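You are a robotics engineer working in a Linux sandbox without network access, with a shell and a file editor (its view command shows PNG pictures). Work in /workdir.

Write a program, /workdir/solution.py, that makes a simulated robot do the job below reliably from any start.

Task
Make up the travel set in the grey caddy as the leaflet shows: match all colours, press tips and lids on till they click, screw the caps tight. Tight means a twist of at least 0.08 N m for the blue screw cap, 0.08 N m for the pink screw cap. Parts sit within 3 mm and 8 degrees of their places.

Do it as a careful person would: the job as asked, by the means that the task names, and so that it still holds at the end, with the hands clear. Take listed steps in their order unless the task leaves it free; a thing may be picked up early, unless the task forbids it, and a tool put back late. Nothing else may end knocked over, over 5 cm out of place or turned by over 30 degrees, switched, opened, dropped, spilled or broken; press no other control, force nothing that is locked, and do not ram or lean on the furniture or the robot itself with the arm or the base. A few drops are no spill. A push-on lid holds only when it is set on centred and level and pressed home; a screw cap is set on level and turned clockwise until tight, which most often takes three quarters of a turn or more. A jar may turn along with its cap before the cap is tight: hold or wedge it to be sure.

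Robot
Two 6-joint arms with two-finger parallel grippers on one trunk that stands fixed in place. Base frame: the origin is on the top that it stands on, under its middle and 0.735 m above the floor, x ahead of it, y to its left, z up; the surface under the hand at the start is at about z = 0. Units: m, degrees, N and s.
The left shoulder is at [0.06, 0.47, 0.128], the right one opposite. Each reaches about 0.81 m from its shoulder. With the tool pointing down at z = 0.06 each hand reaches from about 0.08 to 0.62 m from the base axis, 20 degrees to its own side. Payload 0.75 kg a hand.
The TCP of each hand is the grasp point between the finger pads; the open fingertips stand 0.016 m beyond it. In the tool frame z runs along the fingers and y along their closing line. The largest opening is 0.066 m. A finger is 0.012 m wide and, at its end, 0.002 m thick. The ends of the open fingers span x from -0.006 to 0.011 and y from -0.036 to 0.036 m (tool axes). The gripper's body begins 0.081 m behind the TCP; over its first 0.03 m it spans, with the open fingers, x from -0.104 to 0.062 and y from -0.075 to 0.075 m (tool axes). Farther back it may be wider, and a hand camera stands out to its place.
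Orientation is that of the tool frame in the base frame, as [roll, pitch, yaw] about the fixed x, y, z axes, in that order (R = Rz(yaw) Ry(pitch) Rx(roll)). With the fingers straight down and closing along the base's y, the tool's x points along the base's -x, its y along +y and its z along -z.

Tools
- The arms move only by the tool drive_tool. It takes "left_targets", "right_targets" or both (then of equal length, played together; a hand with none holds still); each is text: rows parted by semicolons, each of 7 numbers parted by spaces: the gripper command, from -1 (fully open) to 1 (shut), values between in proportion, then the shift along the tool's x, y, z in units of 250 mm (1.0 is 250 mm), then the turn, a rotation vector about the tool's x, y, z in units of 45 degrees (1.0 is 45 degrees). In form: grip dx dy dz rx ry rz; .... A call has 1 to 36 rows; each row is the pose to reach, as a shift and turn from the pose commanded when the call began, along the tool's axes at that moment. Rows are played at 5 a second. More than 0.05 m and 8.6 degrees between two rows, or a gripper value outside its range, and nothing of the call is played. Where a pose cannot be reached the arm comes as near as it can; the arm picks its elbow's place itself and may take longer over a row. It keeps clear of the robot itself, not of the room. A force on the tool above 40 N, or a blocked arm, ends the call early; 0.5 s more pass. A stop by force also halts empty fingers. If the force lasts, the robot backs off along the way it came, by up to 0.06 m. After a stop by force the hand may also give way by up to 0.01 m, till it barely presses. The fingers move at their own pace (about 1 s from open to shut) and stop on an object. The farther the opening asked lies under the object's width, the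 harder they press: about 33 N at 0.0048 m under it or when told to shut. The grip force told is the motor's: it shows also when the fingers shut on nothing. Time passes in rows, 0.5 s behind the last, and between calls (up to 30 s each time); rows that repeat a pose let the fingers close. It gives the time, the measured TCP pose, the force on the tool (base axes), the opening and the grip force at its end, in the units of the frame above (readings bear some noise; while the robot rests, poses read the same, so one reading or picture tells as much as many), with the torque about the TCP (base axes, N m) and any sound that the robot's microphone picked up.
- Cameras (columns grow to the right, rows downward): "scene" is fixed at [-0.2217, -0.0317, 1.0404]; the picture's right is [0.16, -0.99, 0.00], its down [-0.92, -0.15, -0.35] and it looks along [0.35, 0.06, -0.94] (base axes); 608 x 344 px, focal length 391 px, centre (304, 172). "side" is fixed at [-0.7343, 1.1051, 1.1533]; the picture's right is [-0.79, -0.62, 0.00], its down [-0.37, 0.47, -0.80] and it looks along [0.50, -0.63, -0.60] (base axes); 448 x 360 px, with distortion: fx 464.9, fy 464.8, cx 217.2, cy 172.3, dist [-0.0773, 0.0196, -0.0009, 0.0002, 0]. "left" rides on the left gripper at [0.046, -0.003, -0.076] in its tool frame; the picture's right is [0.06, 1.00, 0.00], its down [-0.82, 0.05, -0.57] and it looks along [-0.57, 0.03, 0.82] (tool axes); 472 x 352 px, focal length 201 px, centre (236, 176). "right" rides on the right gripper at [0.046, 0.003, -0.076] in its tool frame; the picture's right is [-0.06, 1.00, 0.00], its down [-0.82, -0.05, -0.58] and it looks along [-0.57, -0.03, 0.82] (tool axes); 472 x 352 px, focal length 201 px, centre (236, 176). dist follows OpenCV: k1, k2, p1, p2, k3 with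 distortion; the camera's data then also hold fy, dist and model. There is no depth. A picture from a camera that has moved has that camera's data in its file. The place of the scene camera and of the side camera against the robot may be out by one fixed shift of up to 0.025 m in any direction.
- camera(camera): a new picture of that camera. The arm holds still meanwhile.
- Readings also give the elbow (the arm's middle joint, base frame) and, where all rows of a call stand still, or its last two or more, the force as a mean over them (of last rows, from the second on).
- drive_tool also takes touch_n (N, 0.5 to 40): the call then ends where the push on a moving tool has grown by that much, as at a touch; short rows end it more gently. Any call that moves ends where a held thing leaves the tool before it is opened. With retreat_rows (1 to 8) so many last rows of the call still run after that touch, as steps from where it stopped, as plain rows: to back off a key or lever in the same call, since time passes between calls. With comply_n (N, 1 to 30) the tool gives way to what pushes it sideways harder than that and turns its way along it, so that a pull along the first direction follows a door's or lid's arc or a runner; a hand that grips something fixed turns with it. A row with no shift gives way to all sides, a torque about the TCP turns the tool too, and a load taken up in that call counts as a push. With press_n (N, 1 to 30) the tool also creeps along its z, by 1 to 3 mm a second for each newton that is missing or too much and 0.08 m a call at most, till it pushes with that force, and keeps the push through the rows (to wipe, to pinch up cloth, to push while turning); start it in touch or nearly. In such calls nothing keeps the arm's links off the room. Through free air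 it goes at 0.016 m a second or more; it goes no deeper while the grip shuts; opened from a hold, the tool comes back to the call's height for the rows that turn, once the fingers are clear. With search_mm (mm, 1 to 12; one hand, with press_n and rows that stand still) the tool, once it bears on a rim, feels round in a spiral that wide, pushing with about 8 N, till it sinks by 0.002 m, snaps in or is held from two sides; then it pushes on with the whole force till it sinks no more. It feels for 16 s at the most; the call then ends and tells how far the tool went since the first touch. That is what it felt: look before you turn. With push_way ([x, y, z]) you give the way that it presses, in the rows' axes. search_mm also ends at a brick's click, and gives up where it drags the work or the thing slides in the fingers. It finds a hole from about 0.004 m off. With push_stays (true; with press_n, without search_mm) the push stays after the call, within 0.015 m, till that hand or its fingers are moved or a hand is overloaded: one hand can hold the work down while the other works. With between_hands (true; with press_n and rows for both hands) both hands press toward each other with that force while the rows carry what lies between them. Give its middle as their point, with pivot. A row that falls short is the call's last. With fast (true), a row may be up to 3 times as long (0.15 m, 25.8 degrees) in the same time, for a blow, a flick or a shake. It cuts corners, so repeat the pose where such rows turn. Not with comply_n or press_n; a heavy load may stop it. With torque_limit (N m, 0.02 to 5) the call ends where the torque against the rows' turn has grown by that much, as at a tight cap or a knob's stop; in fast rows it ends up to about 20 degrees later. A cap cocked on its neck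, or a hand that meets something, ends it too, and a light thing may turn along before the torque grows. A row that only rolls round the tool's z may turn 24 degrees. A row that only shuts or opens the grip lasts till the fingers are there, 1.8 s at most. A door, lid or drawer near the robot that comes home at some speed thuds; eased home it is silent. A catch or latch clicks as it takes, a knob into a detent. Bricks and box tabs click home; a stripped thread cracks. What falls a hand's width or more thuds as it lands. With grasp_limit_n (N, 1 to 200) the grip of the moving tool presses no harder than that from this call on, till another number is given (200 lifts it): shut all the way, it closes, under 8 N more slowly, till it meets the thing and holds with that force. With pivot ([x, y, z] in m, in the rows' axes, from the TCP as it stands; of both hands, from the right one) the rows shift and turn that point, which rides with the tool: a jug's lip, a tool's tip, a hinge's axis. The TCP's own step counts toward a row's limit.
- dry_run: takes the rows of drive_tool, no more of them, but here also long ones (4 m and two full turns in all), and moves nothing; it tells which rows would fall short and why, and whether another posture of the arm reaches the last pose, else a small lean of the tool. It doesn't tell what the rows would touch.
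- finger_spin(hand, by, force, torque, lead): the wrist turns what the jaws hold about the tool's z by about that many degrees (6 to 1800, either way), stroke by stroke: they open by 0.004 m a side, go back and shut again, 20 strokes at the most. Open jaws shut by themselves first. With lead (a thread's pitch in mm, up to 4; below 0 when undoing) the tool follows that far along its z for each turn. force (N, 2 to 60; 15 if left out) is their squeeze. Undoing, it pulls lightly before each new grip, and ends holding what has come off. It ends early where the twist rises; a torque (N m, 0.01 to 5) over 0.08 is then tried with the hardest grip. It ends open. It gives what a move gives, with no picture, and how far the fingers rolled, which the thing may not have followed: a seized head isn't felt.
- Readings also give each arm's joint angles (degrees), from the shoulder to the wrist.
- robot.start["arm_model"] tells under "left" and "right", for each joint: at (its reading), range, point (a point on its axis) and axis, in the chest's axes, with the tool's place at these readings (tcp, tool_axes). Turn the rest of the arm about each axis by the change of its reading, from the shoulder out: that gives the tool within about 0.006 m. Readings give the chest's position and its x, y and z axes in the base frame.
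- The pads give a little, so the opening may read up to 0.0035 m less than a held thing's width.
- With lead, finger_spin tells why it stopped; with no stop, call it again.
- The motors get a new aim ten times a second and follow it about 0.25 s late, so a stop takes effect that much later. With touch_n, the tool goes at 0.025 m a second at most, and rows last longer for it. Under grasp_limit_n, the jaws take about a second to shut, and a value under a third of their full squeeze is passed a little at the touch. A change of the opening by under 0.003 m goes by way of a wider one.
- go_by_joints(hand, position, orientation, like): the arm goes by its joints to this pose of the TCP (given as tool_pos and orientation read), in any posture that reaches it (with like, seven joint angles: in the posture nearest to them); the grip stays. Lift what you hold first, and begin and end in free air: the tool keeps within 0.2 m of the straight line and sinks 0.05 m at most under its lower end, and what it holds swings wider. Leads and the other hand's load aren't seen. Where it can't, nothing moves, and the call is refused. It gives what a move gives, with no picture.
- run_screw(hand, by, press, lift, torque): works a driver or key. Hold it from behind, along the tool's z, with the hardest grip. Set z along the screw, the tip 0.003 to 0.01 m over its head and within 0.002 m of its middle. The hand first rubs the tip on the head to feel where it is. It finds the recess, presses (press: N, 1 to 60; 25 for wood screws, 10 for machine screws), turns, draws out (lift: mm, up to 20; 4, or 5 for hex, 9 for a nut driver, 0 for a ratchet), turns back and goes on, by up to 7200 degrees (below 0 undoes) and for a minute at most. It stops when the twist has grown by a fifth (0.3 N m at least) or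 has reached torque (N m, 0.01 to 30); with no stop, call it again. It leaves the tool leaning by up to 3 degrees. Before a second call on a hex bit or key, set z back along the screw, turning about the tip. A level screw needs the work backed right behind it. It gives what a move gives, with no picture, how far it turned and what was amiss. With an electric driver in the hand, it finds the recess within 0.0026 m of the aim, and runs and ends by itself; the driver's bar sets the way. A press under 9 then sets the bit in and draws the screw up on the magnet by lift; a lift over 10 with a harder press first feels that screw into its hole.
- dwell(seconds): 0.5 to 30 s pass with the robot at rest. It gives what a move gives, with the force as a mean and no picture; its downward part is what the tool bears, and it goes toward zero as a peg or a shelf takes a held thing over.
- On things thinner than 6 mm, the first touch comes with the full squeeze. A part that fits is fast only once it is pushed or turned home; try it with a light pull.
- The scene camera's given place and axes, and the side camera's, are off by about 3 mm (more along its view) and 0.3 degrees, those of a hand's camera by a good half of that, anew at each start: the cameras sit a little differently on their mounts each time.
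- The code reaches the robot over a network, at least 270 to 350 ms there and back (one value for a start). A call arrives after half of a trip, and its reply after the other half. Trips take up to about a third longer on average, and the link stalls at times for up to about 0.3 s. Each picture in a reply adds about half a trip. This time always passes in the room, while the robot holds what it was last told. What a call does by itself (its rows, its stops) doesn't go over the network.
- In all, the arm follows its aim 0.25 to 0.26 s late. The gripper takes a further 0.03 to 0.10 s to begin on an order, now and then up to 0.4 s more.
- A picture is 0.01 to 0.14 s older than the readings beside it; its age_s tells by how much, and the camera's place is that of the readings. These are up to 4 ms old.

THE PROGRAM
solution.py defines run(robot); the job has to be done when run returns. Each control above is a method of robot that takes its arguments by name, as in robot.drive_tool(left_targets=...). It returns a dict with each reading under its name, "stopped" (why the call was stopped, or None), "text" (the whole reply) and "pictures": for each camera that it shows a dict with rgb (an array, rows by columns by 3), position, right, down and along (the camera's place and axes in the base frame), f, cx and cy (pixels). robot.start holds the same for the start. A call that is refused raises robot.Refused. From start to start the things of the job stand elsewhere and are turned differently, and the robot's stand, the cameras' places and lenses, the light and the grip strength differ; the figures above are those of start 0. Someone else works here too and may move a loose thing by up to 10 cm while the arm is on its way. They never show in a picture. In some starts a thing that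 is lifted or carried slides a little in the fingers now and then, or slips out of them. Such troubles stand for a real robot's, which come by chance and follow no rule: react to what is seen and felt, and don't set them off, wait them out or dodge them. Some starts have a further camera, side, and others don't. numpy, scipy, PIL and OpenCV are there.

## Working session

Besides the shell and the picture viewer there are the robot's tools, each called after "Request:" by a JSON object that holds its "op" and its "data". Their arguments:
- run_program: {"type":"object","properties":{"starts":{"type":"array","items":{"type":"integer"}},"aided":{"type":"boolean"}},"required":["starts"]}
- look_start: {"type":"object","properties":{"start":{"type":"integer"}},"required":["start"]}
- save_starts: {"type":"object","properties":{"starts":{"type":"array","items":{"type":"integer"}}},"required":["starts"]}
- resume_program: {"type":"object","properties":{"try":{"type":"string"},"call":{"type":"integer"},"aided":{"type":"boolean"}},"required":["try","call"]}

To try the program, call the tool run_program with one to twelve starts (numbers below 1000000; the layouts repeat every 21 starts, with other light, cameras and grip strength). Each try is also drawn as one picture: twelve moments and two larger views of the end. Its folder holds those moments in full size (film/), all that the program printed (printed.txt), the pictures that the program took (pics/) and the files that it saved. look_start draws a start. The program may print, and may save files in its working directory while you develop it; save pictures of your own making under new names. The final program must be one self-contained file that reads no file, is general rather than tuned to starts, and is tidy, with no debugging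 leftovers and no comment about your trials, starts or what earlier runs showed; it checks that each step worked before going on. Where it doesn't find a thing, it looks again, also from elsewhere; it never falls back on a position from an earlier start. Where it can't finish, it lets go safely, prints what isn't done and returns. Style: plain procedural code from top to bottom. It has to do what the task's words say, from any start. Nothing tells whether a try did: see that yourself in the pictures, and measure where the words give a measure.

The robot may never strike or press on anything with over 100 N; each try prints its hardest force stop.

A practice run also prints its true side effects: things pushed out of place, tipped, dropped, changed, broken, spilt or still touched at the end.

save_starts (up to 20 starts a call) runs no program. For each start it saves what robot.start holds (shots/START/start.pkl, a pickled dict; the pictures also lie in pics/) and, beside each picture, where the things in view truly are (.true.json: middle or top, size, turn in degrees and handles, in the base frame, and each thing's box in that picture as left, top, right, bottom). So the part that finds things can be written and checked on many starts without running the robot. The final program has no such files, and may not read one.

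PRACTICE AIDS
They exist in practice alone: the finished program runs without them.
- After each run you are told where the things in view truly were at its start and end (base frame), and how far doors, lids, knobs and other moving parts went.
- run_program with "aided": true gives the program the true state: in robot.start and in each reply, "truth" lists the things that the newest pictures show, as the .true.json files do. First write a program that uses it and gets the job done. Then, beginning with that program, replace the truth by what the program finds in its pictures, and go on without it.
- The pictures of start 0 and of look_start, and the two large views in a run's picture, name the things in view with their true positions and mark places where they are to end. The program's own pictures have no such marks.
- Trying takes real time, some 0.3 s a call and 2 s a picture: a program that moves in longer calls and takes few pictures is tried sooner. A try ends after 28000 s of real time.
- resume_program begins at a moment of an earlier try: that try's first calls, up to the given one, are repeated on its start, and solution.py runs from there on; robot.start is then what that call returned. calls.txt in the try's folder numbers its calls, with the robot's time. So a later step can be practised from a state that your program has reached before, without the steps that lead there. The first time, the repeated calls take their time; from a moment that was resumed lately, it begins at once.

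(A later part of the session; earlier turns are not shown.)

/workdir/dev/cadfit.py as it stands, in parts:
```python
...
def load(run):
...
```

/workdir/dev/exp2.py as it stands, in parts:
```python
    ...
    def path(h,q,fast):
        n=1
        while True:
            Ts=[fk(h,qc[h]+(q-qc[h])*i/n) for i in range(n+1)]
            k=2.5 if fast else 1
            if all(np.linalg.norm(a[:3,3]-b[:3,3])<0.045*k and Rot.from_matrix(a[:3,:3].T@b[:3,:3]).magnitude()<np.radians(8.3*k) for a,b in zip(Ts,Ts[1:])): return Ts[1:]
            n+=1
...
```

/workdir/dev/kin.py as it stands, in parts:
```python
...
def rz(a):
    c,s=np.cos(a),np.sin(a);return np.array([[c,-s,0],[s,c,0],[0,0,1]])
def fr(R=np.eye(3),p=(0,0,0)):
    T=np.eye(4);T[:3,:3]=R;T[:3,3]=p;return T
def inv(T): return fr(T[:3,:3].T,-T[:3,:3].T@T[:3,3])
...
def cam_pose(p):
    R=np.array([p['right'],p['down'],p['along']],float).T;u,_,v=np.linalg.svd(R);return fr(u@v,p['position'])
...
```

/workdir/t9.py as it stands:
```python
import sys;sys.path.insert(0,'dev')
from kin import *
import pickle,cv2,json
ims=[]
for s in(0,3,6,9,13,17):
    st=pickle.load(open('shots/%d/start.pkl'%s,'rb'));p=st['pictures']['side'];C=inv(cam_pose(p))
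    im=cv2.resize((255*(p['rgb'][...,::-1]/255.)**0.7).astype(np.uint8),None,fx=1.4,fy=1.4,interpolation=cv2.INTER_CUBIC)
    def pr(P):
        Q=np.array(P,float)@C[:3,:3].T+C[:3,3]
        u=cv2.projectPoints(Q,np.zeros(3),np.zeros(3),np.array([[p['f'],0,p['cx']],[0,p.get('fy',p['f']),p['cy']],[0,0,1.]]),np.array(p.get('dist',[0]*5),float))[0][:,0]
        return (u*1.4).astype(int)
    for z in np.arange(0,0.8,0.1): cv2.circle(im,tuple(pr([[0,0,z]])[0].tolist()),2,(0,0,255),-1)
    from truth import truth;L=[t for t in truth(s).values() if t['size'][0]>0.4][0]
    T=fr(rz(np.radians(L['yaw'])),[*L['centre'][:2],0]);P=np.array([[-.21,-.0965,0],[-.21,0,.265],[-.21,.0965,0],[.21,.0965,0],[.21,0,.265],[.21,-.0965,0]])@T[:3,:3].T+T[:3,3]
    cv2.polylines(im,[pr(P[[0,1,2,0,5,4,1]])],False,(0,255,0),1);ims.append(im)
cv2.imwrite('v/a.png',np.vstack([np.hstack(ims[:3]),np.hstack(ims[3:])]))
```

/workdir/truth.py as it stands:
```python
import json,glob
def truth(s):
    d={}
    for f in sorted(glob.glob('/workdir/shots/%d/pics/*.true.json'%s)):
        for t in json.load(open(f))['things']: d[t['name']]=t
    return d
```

View /workdir/v/a.png

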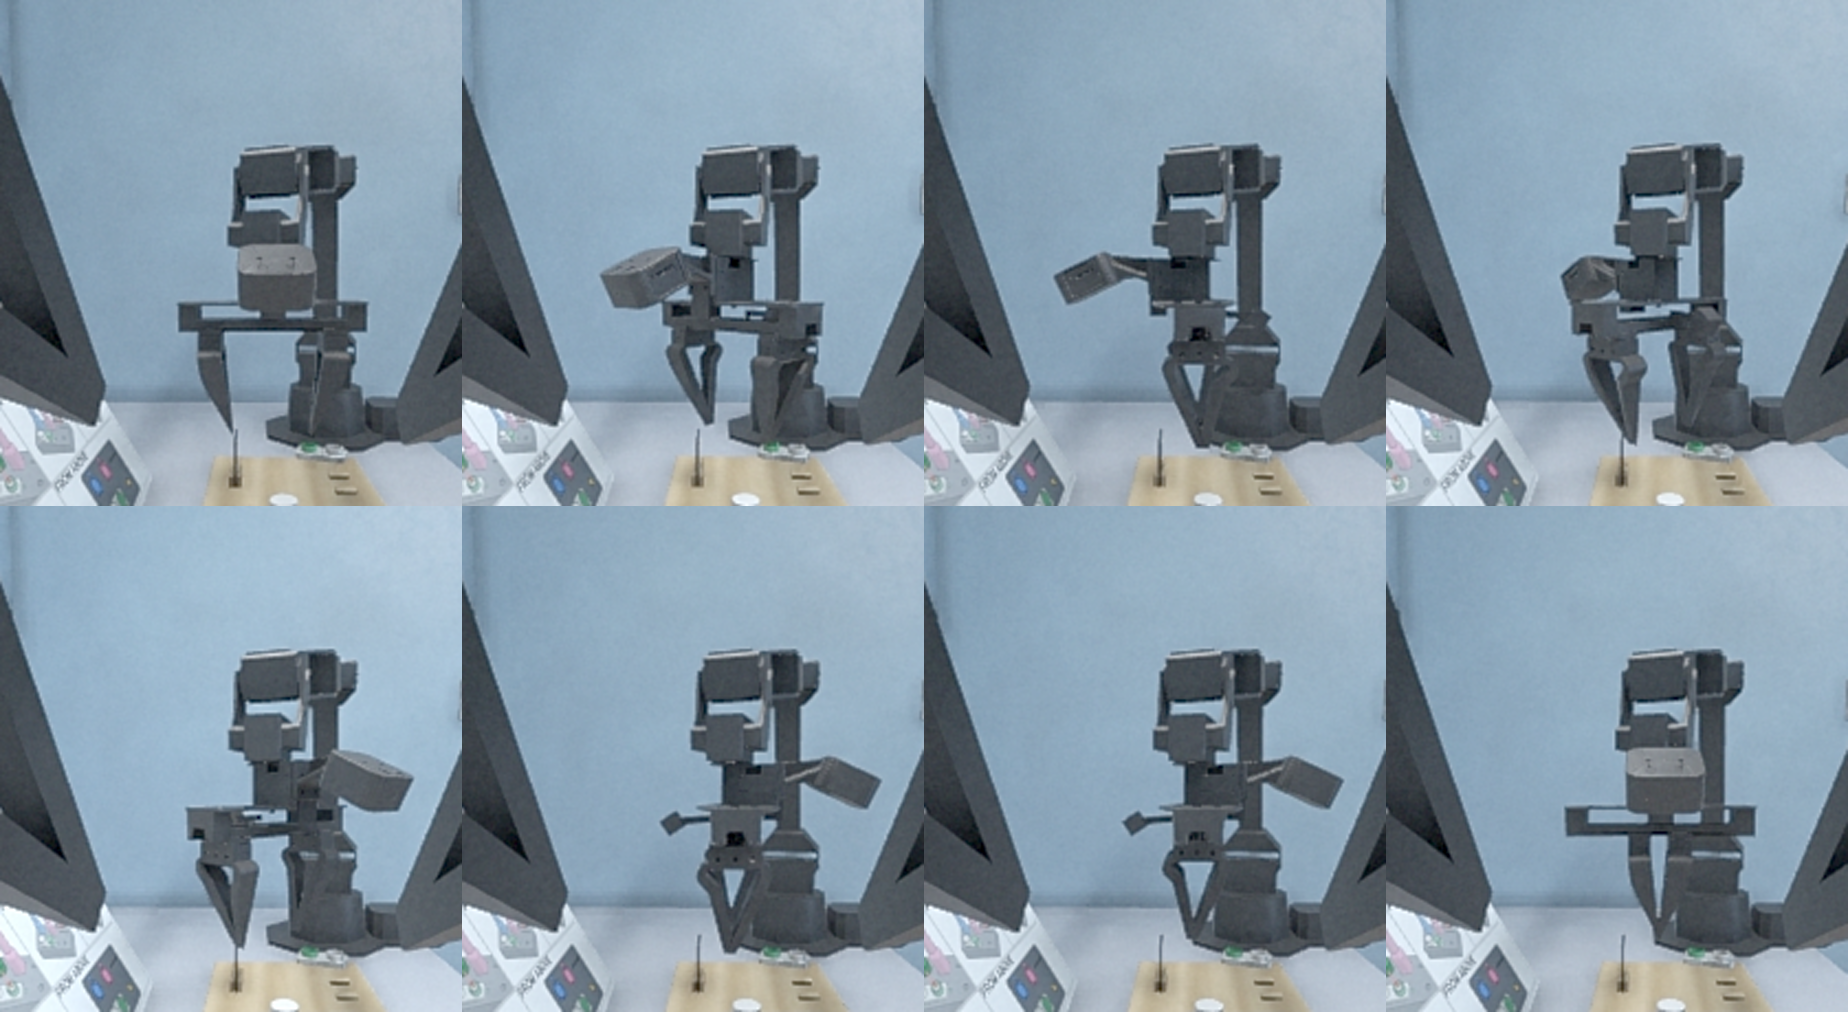

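```bash
cd /workdir; sed -i "s/(0,3,6,9,13,17)/(0,3,6,10,13,17)/" t9.py; python t9.py && echo ok; python -c "
from truth import *
print(list(truth(9)))"
```

```text
ok
['travel caddy', 'blue dropper bottle', 'pink dropper bottle', 'flat lens case', 'pocket mirror', 'lens applicator', 'blue dropper tip', 'blue screw cap', 'pink dropper tip', 'pink screw cap', 'white press lid', 'green press lid', 'first travel set parts board']
```

View /workdir/v/a.png

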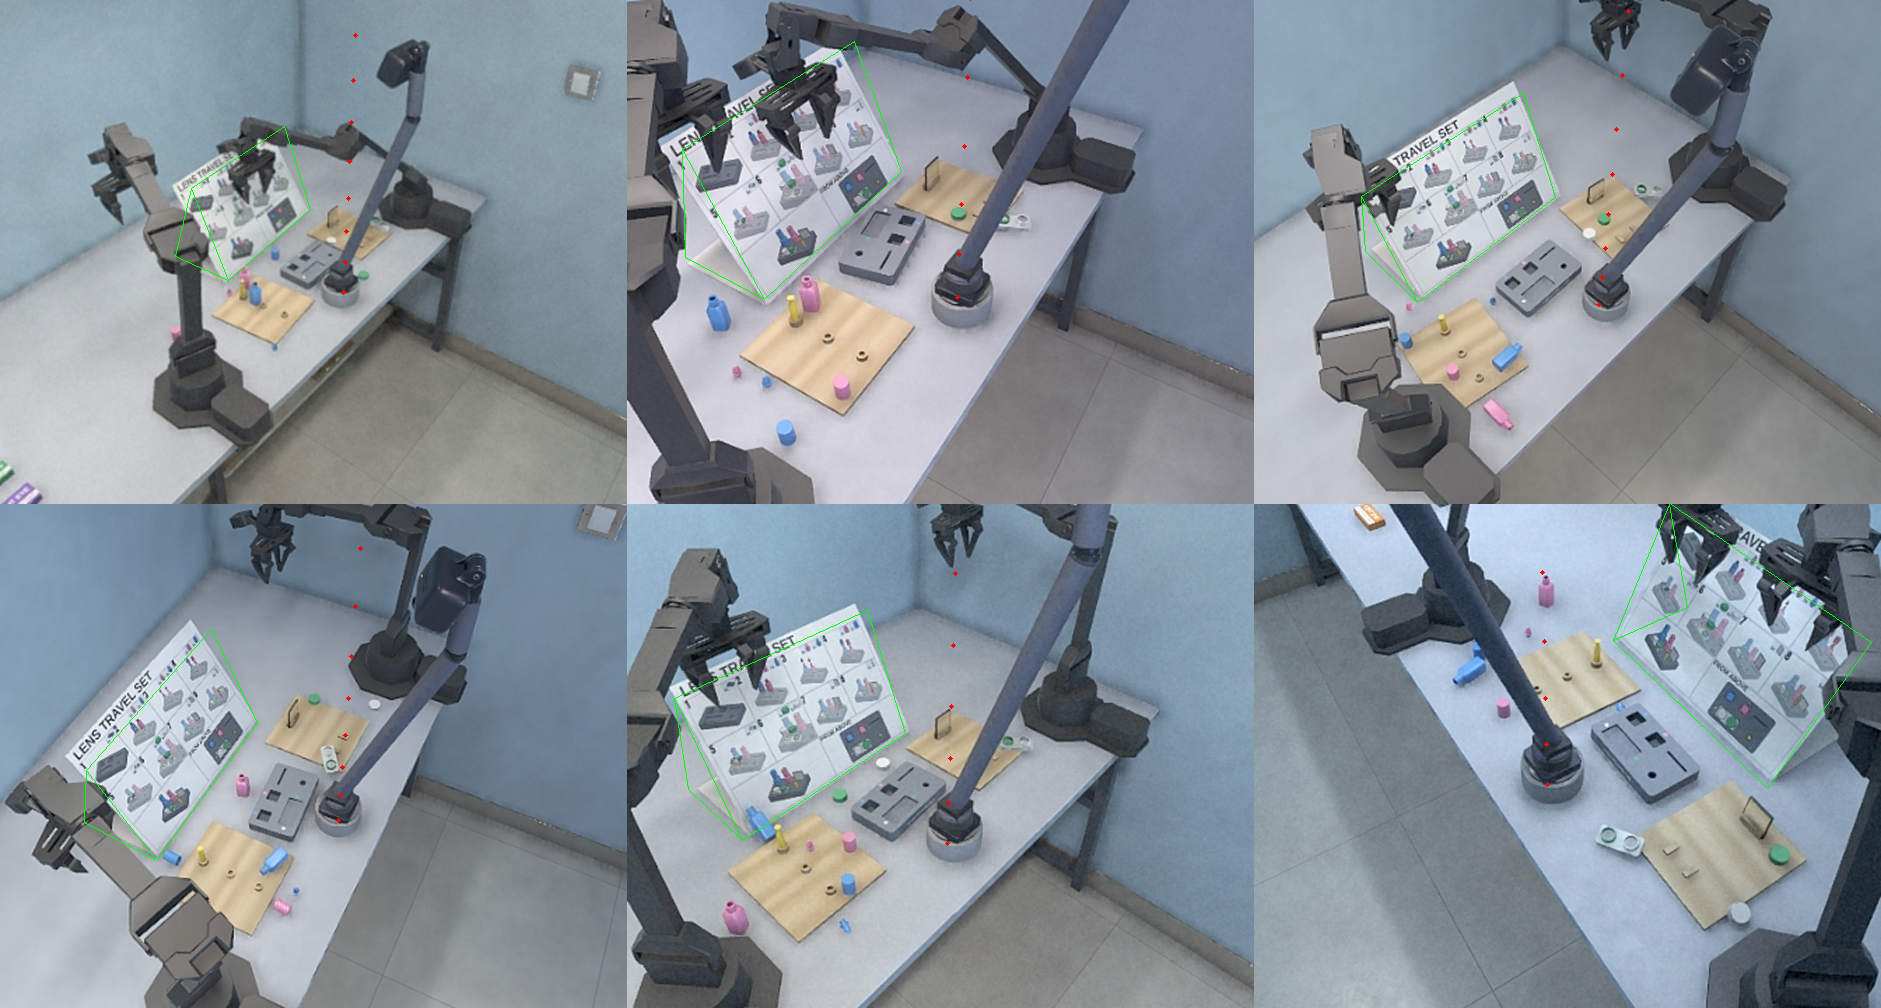

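```bash
cd /workdir; cat > t10.py <<'E'
import sys;sys.path.insert(0,'dev')
from kin import *
import pickle,cv2
from truth import truth
np.set_printoptions(precision=3,suppress=True)
def ray(s,u):
    p=pickle.load(open('shots/%d/start.pkl'%s,'rb'))['pictures']['side'];C=cam_pose(p)
    d=cv2.undistortPoints(np.array([[u]],float)/1.4,np.array([[p['f'],0,p['cx']],[0,p.get('fy',p['f']),p['cy']],[0,0,1.]]),np.array(p.get('dist',[0]*5),float))[0,0]
    return C[:3,3],C[:3,:3]@[*d,1]
for s,o,pts in[(0,(0,0),[(346,264),(413,120),(400,62)]),(6,(1254,0),[(1606,278),(1722,150),(1708,70)]),(10,(0,504),[(345,795),(458,657),(445,588)]),(13,(627,504),[(960,805),(1087,553)]),(17,(1254,504),[(1548,742),(1410,504)]),(3,(627,0),[(967,255),(1112,0)])]:
    for u in pts:
        c,d=ray(s,np.subtract(u,o));print(s,u,c-d*c[1]/d[1],c)
for s,o,pts in[(10,(0,504),[(192,620),(65,752),(258,722),(158,858)]),(6,(1254,0),[(1516,82),(1560,203),(1420,302)]),(13,(627,504),[(856,604),(905,735),(747,840)])]:
    L=truth(s)['travel set leaflet'];T=inv(fr(rz(np.radians(L['yaw'])),[*L['centre'][:2],0]))
    for k,u in enumerate(pts):
        c,d=ray(s,np.subtract(u,o));z=0.265 if k<len(pts)-2 else 0;print(s,u,(T@[*(c+d*(z-c[2])/d[2]),1])[:3])
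E
python t10.py
```

```text
0 (346, 264) [-0.003  0.     0.098] [-0.734  1.105  1.153]
0 (413, 120) [-0.152  0.     0.553] [-0.734  1.105  1.153]
0 (400, 62) [-0.109  0.     0.668] [-0.734  1.105  1.153]
6 (1606, 278) [-0.009  0.     0.109] [-0.431  0.575  1.155]
6 (1722, 150) [-0.173  0.     0.575] [-0.431  0.575  1.155]
6 (1708, 70) [-0.128  0.     0.678] [-0.431  0.575  1.155]
10 (345, 795) [-0.01   0.     0.109] [-0.25   0.685  1.222]
10 (458, 657) [-0.16   0.     0.568] [-0.25   0.685  1.222]
10 (445, 588) [-0.121  0.     0.677] [-0.25   0.685  1.222]
13 (960, 805) [-0.023  0.     0.114] [-0.426  0.51   0.775]
13 (1087, 553) [-0.17  0.    0.57] [-0.426  0.51   0.775]
17 (1548, 742) [ 0.002 -0.     0.105] [-0.282 -0.484  0.795]
17 (1410, 504) [-0.132  0.     0.521] [-0.282 -0.484  0.795]
3 (967, 255) [-0.013  0.     0.105] [-0.317  0.611  0.757]
3 (1112, 0) [-0.159  0.     0.529] [-0.317  0.611  0.757]
10 (192, 620) [0.214 0.054 0.265]
10 (65, 752) [-0.197  0.062  0.265]
10 (258, 722) [ 0.214 -0.096  0.   ]
10 (158, 858) [-0.203 -0.096  0.   ]
6 (1516, 82) [0.224 0.04  0.265]
6 (1560, 203) [ 0.206 -0.115  0.   ]
6 (1420, 302) [-0.205 -0.1    0.   ]
13 (856, 604) [0.214 0.038 0.265]
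13 (905, 735) [ 0.206 -0.1    0.   ]
13 (747, 840) [-0.204 -0.102  0.   ]
```

```bash
cd /workdir; python - <<'E'
import pickle,numpy as np
from truth import truth
for s in (0,5,9,14,19):
    st=pickle.load(open('shots/%d/start.pkl'%s,'rb'))
    if s==0: print(st['arm_model']['right']); print([k for k in st])
    print(s,[j['point'] for j in st['arm_model']['left']['joints']][:2] if 'joints' in st['arm_model']['left'] else '',st['chest position'] if 'chest position' in st else '')
for s in range(20):
    st=pickle.load(open('shots/%d/start.pkl'%s,'rb'));t=truth(s)
    b=[v for k,v in t.items() if 'board' in k]
    print(s,st['left_tool_pos'],st['right_tool_pos'],[(v['centre'][:2],v['yaw']) for v in b],[(t[k]['centre'][:2],t[k]['yaw']) for k in('pocket mirror','lens applicator') if k in t],round(st['pictures']['left']['f'],1),round(st['pictures']['right']['f'],1),st['pictures']['left']['rgb'].shape)
E
```

```text
{'at': [64.53, 47.73, 0.0, 16.68, 0.08, 116.85, 64.03], 'range': [[-175.0, 175.0], [-104.0, 70.0], [0.0, 0.0], [2.0, 178.0], [-175.0, 175.0], [-105.0, 126.0], [-175.0, 175.0]], 'point': [[0.06, -0.47, -0.048], [0.06, -0.47, 0.0], [0.06, -0.47, 0.0], [0.1727, -0.2334, 0.1577], [0.2503, -0.0705, 0.2441], [0.2891, 0.0109, 0.2873], [0.2879, 0.0088, 0.1826]], 'axis': [[0.0, 0.0, 1.0], [-0.9028, 0.43, 0.0], [0.0, 0.0, 0.0], [-0.9028, 0.43, 0.0], [0.3879, 0.8143, 0.4318], [-0.9031, 0.4295, 0.0013], [-0.0107, -0.0195, -0.9998]], 'slides': [False, False, False, False, False, False, False], 'tcp': [0.287, 0.007, 0.0876], 'tool_axes': [[-0.9999, -0.0085, 0.01], [-0.0087, 0.9998, -0.0194], [-0.0099, -0.0195, -0.9998]]}
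['stopped', 'text', 't', 'left_tool_pos', 'left_orientation', 'left_ft_force', 'left_torque', 'left_grip_width', 'left_finger_force', 'left_joint angles', 'left_elbow', 'right_tool_pos', 'right_orientation', 'right_ft_force', 'right_torque', 'right_grip_width', 'right_finger_force', 'right_joint angles', 'right_elbow', 'chest position', 'chest axes', 'pictures', 'arm_model']
0  [0.0001, 0.0002, 0.128]
5  [-0.0002, -0.0, 0.128]
9  [0.0, -0.0, 0.1281]
14  [-0.0001, 0.0002, 0.128]
19  [0.0001, 0.0001, 0.1279]
0 [0.3312, 0.3722, 0.3293] [0.2869, 0.0069, 0.2157] [([0.126, 0.167], -83.0), ([0.14, -0.245], -90.0)] [([0.206, -0.245], -90.0), ([0.191, 0.175], -83.0)] 201.3 201.3 (352, 472, 3)
1 [0.284, 0.2128, 0.3033] [0.2845, -0.04, 0.2401] [([0.14, 0.175], -90.0), ([0.149, -0.284], -79.0)] [([0.214, -0.271], -79.0), ([0.205, 0.175], -90.0)] 201.3 201.3 (352, 472, 3)
2 [0.2873, 0.016, 0.2163] [0.3285, -0.2584, 0.2532] [([0.14, 0.175], -90.0), ([0.14, -0.245], -90.0)] [([0.206, -0.245], -90.0), ([0.205, 0.175], -90.0)] 201.3 201.3 (352, 472, 3)
3 [0.2833, 0.2131, 0.3001] [0.2875, -0.0004, 0.2169] [([0.14, 0.175], -90.0), ([0.14, -0.245], -90.0)] [([0.206, -0.245], -90.0), ([0.205, 0.175], -90.0)] 201.3 201.3 (352, 472, 3)
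4 [0.3214, 0.2673, 0.2417] [0.2864, -0.0152, 0.2162] [([0.14, 0.175], -90.0), ([0.146, -0.266], -91.0)] [([0.212, -0.267], -91.0), ([0.205, 0.175], -90.0)] 201.3 201.3 (352, 472, 3)
5 [0.3332, 0.1147, 0.2175] [0.3601, -0.2101, 0.218] [([0.14, 0.175], -90.0), ([0.149, -0.249], -89.0)] [([0.215, -0.249], -89.0), ([0.205, 0.175], -90.0)] 201.3 201.3 (352, 472, 3)
6 [0.2551, 0.3324, 0.3333] [0.395, -0.4689, 0.2024] [([0.123, 0.298], -99.0), ([0.14, -0.189], -97.0)] [([0.206, -0.197], -97.0), ([0.187, 0.287], -99.0)] 201.3 201.3 (352, 472, 3)
7 [0.3168, 0.1565, 0.218] [0.37, -0.1916, 0.2178] [([0.14, 0.175], -90.0), ([0.14, -0.245], -90.0)] [([0.206, -0.245], -90.0), ([0.205, 0.175], -90.0)] 201.3 201.3 (352, 472, 3)
8 [0.3601, 0.2113, 0.2193] [0.3358, -0.1042, 0.2181] [([0.14, 0.175], -90.0), ([0.14, -0.245], -90.0)] [([0.206, -0.245], -90.0), ([0.205, 0.175], -90.0)] 201.3 201.3 (352, 472, 3)
9 [0.3214, 0.4424, 0.2923] [0.3964, -0.4713, 0.2861] [([0.14, 0.225], -90.0)] [([0.206, -0.195], -90.0), ([0.205, 0.225], -90.0)] 201.3 201.3 (352, 472, 3)
10 [0.2978, 0.3834, 0.247] [0.3944, -0.4696, 0.2017] [([0.14, 0.225], -90.0), ([0.14, -0.195], -90.0)] [([0.206, -0.195], -90.0), ([0.205, 0.225], -90.0)] 201.3 201.3 (352, 472, 3)
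11 [0.2902, 0.2031, 0.2779] [0.2797, -0.0648, 0.2476] [([0.14, 0.175], -90.0), ([0.14, -0.245], -90.0)] [([0.206, -0.245], -90.0), ([0.205, 0.175], -90.0)] 201.3 201.3 (352, 472, 3)
12 [0.3153, 0.2752, 0.2628] [0.345, -0.066, 0.2166] [([0.116, 0.172], -88.0), ([0.14, -0.245], -90.0)] [([0.206, -0.245], -90.0), ([0.181, 0.174], -88.0)] 201.3 201.3 (352, 472, 3)
13 [0.2899, 0.2038, 0.3018] [0.3965, -0.4682, 0.2928] [([0.14, 0.225], -90.0)] [([0.214, -0.212], -89.0), ([0.205, 0.225], -90.0)] 201.3 201.3 (352, 472, 3)
14 [0.3409, 0.0908, 0.2176] [0.3033, -0.1808, 0.2771] [([0.14, 0.175], -90.0), ([0.141, -0.239], -91.0)] [([0.207, -0.24], -91.0), ([0.205, 0.175], -90.0)] 201.3 201.3 (352, 472, 3)
15 [0.358, 0.283, 0.2581] [0.2879, 0.0045, 0.2162] [([0.14, 0.175], -90.0), ([0.14, -0.245], -90.0)] [([0.206, -0.245], -90.0), ([0.205, 0.175], -90.0)] 201.3 201.3 (352, 472, 3)
16 [0.2872, -0.0038, 0.2157] [0.2723, -0.3186, 0.3394] [([0.14, 0.175], -90.0), ([0.14, -0.245], -90.0)] [([0.206, -0.245], -90.0), ([0.205, 0.175], -90.0)] 201.3 201.3 (352, 472, 3)
17 [0.3335, 0.1165, 0.2174] [0.3344, -0.1098, 0.2456] [([0.14, 0.175], -90.0), ([0.14, -0.245], -90.0)] [([0.206, -0.245], -90.0), ([0.205, 0.175], -90.0)] 201.3 201.3 (352, 472, 3)
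18 [0.3361, 0.1077, 0.2175] [0.3556, -0.219, 0.2181] [([0.14, 0.175], -90.0), ([0.144, -0.251], -91.0)] [([0.21, -0.253], -91.0), ([0.205, 0.175], -90.0)] 201.3 201.3 (352, 472, 3)
19 [0.3328, 0.1165, 0.2173] [0.3458, -0.235, 0.2589] [([0.132, 0.17], -93.0), ([0.14, -0.245], -90.0)] [([0.206, -0.245], -90.0), ([0.197, 0.167], -93.0)] 201.3 201.3 (352, 472, 3)
```

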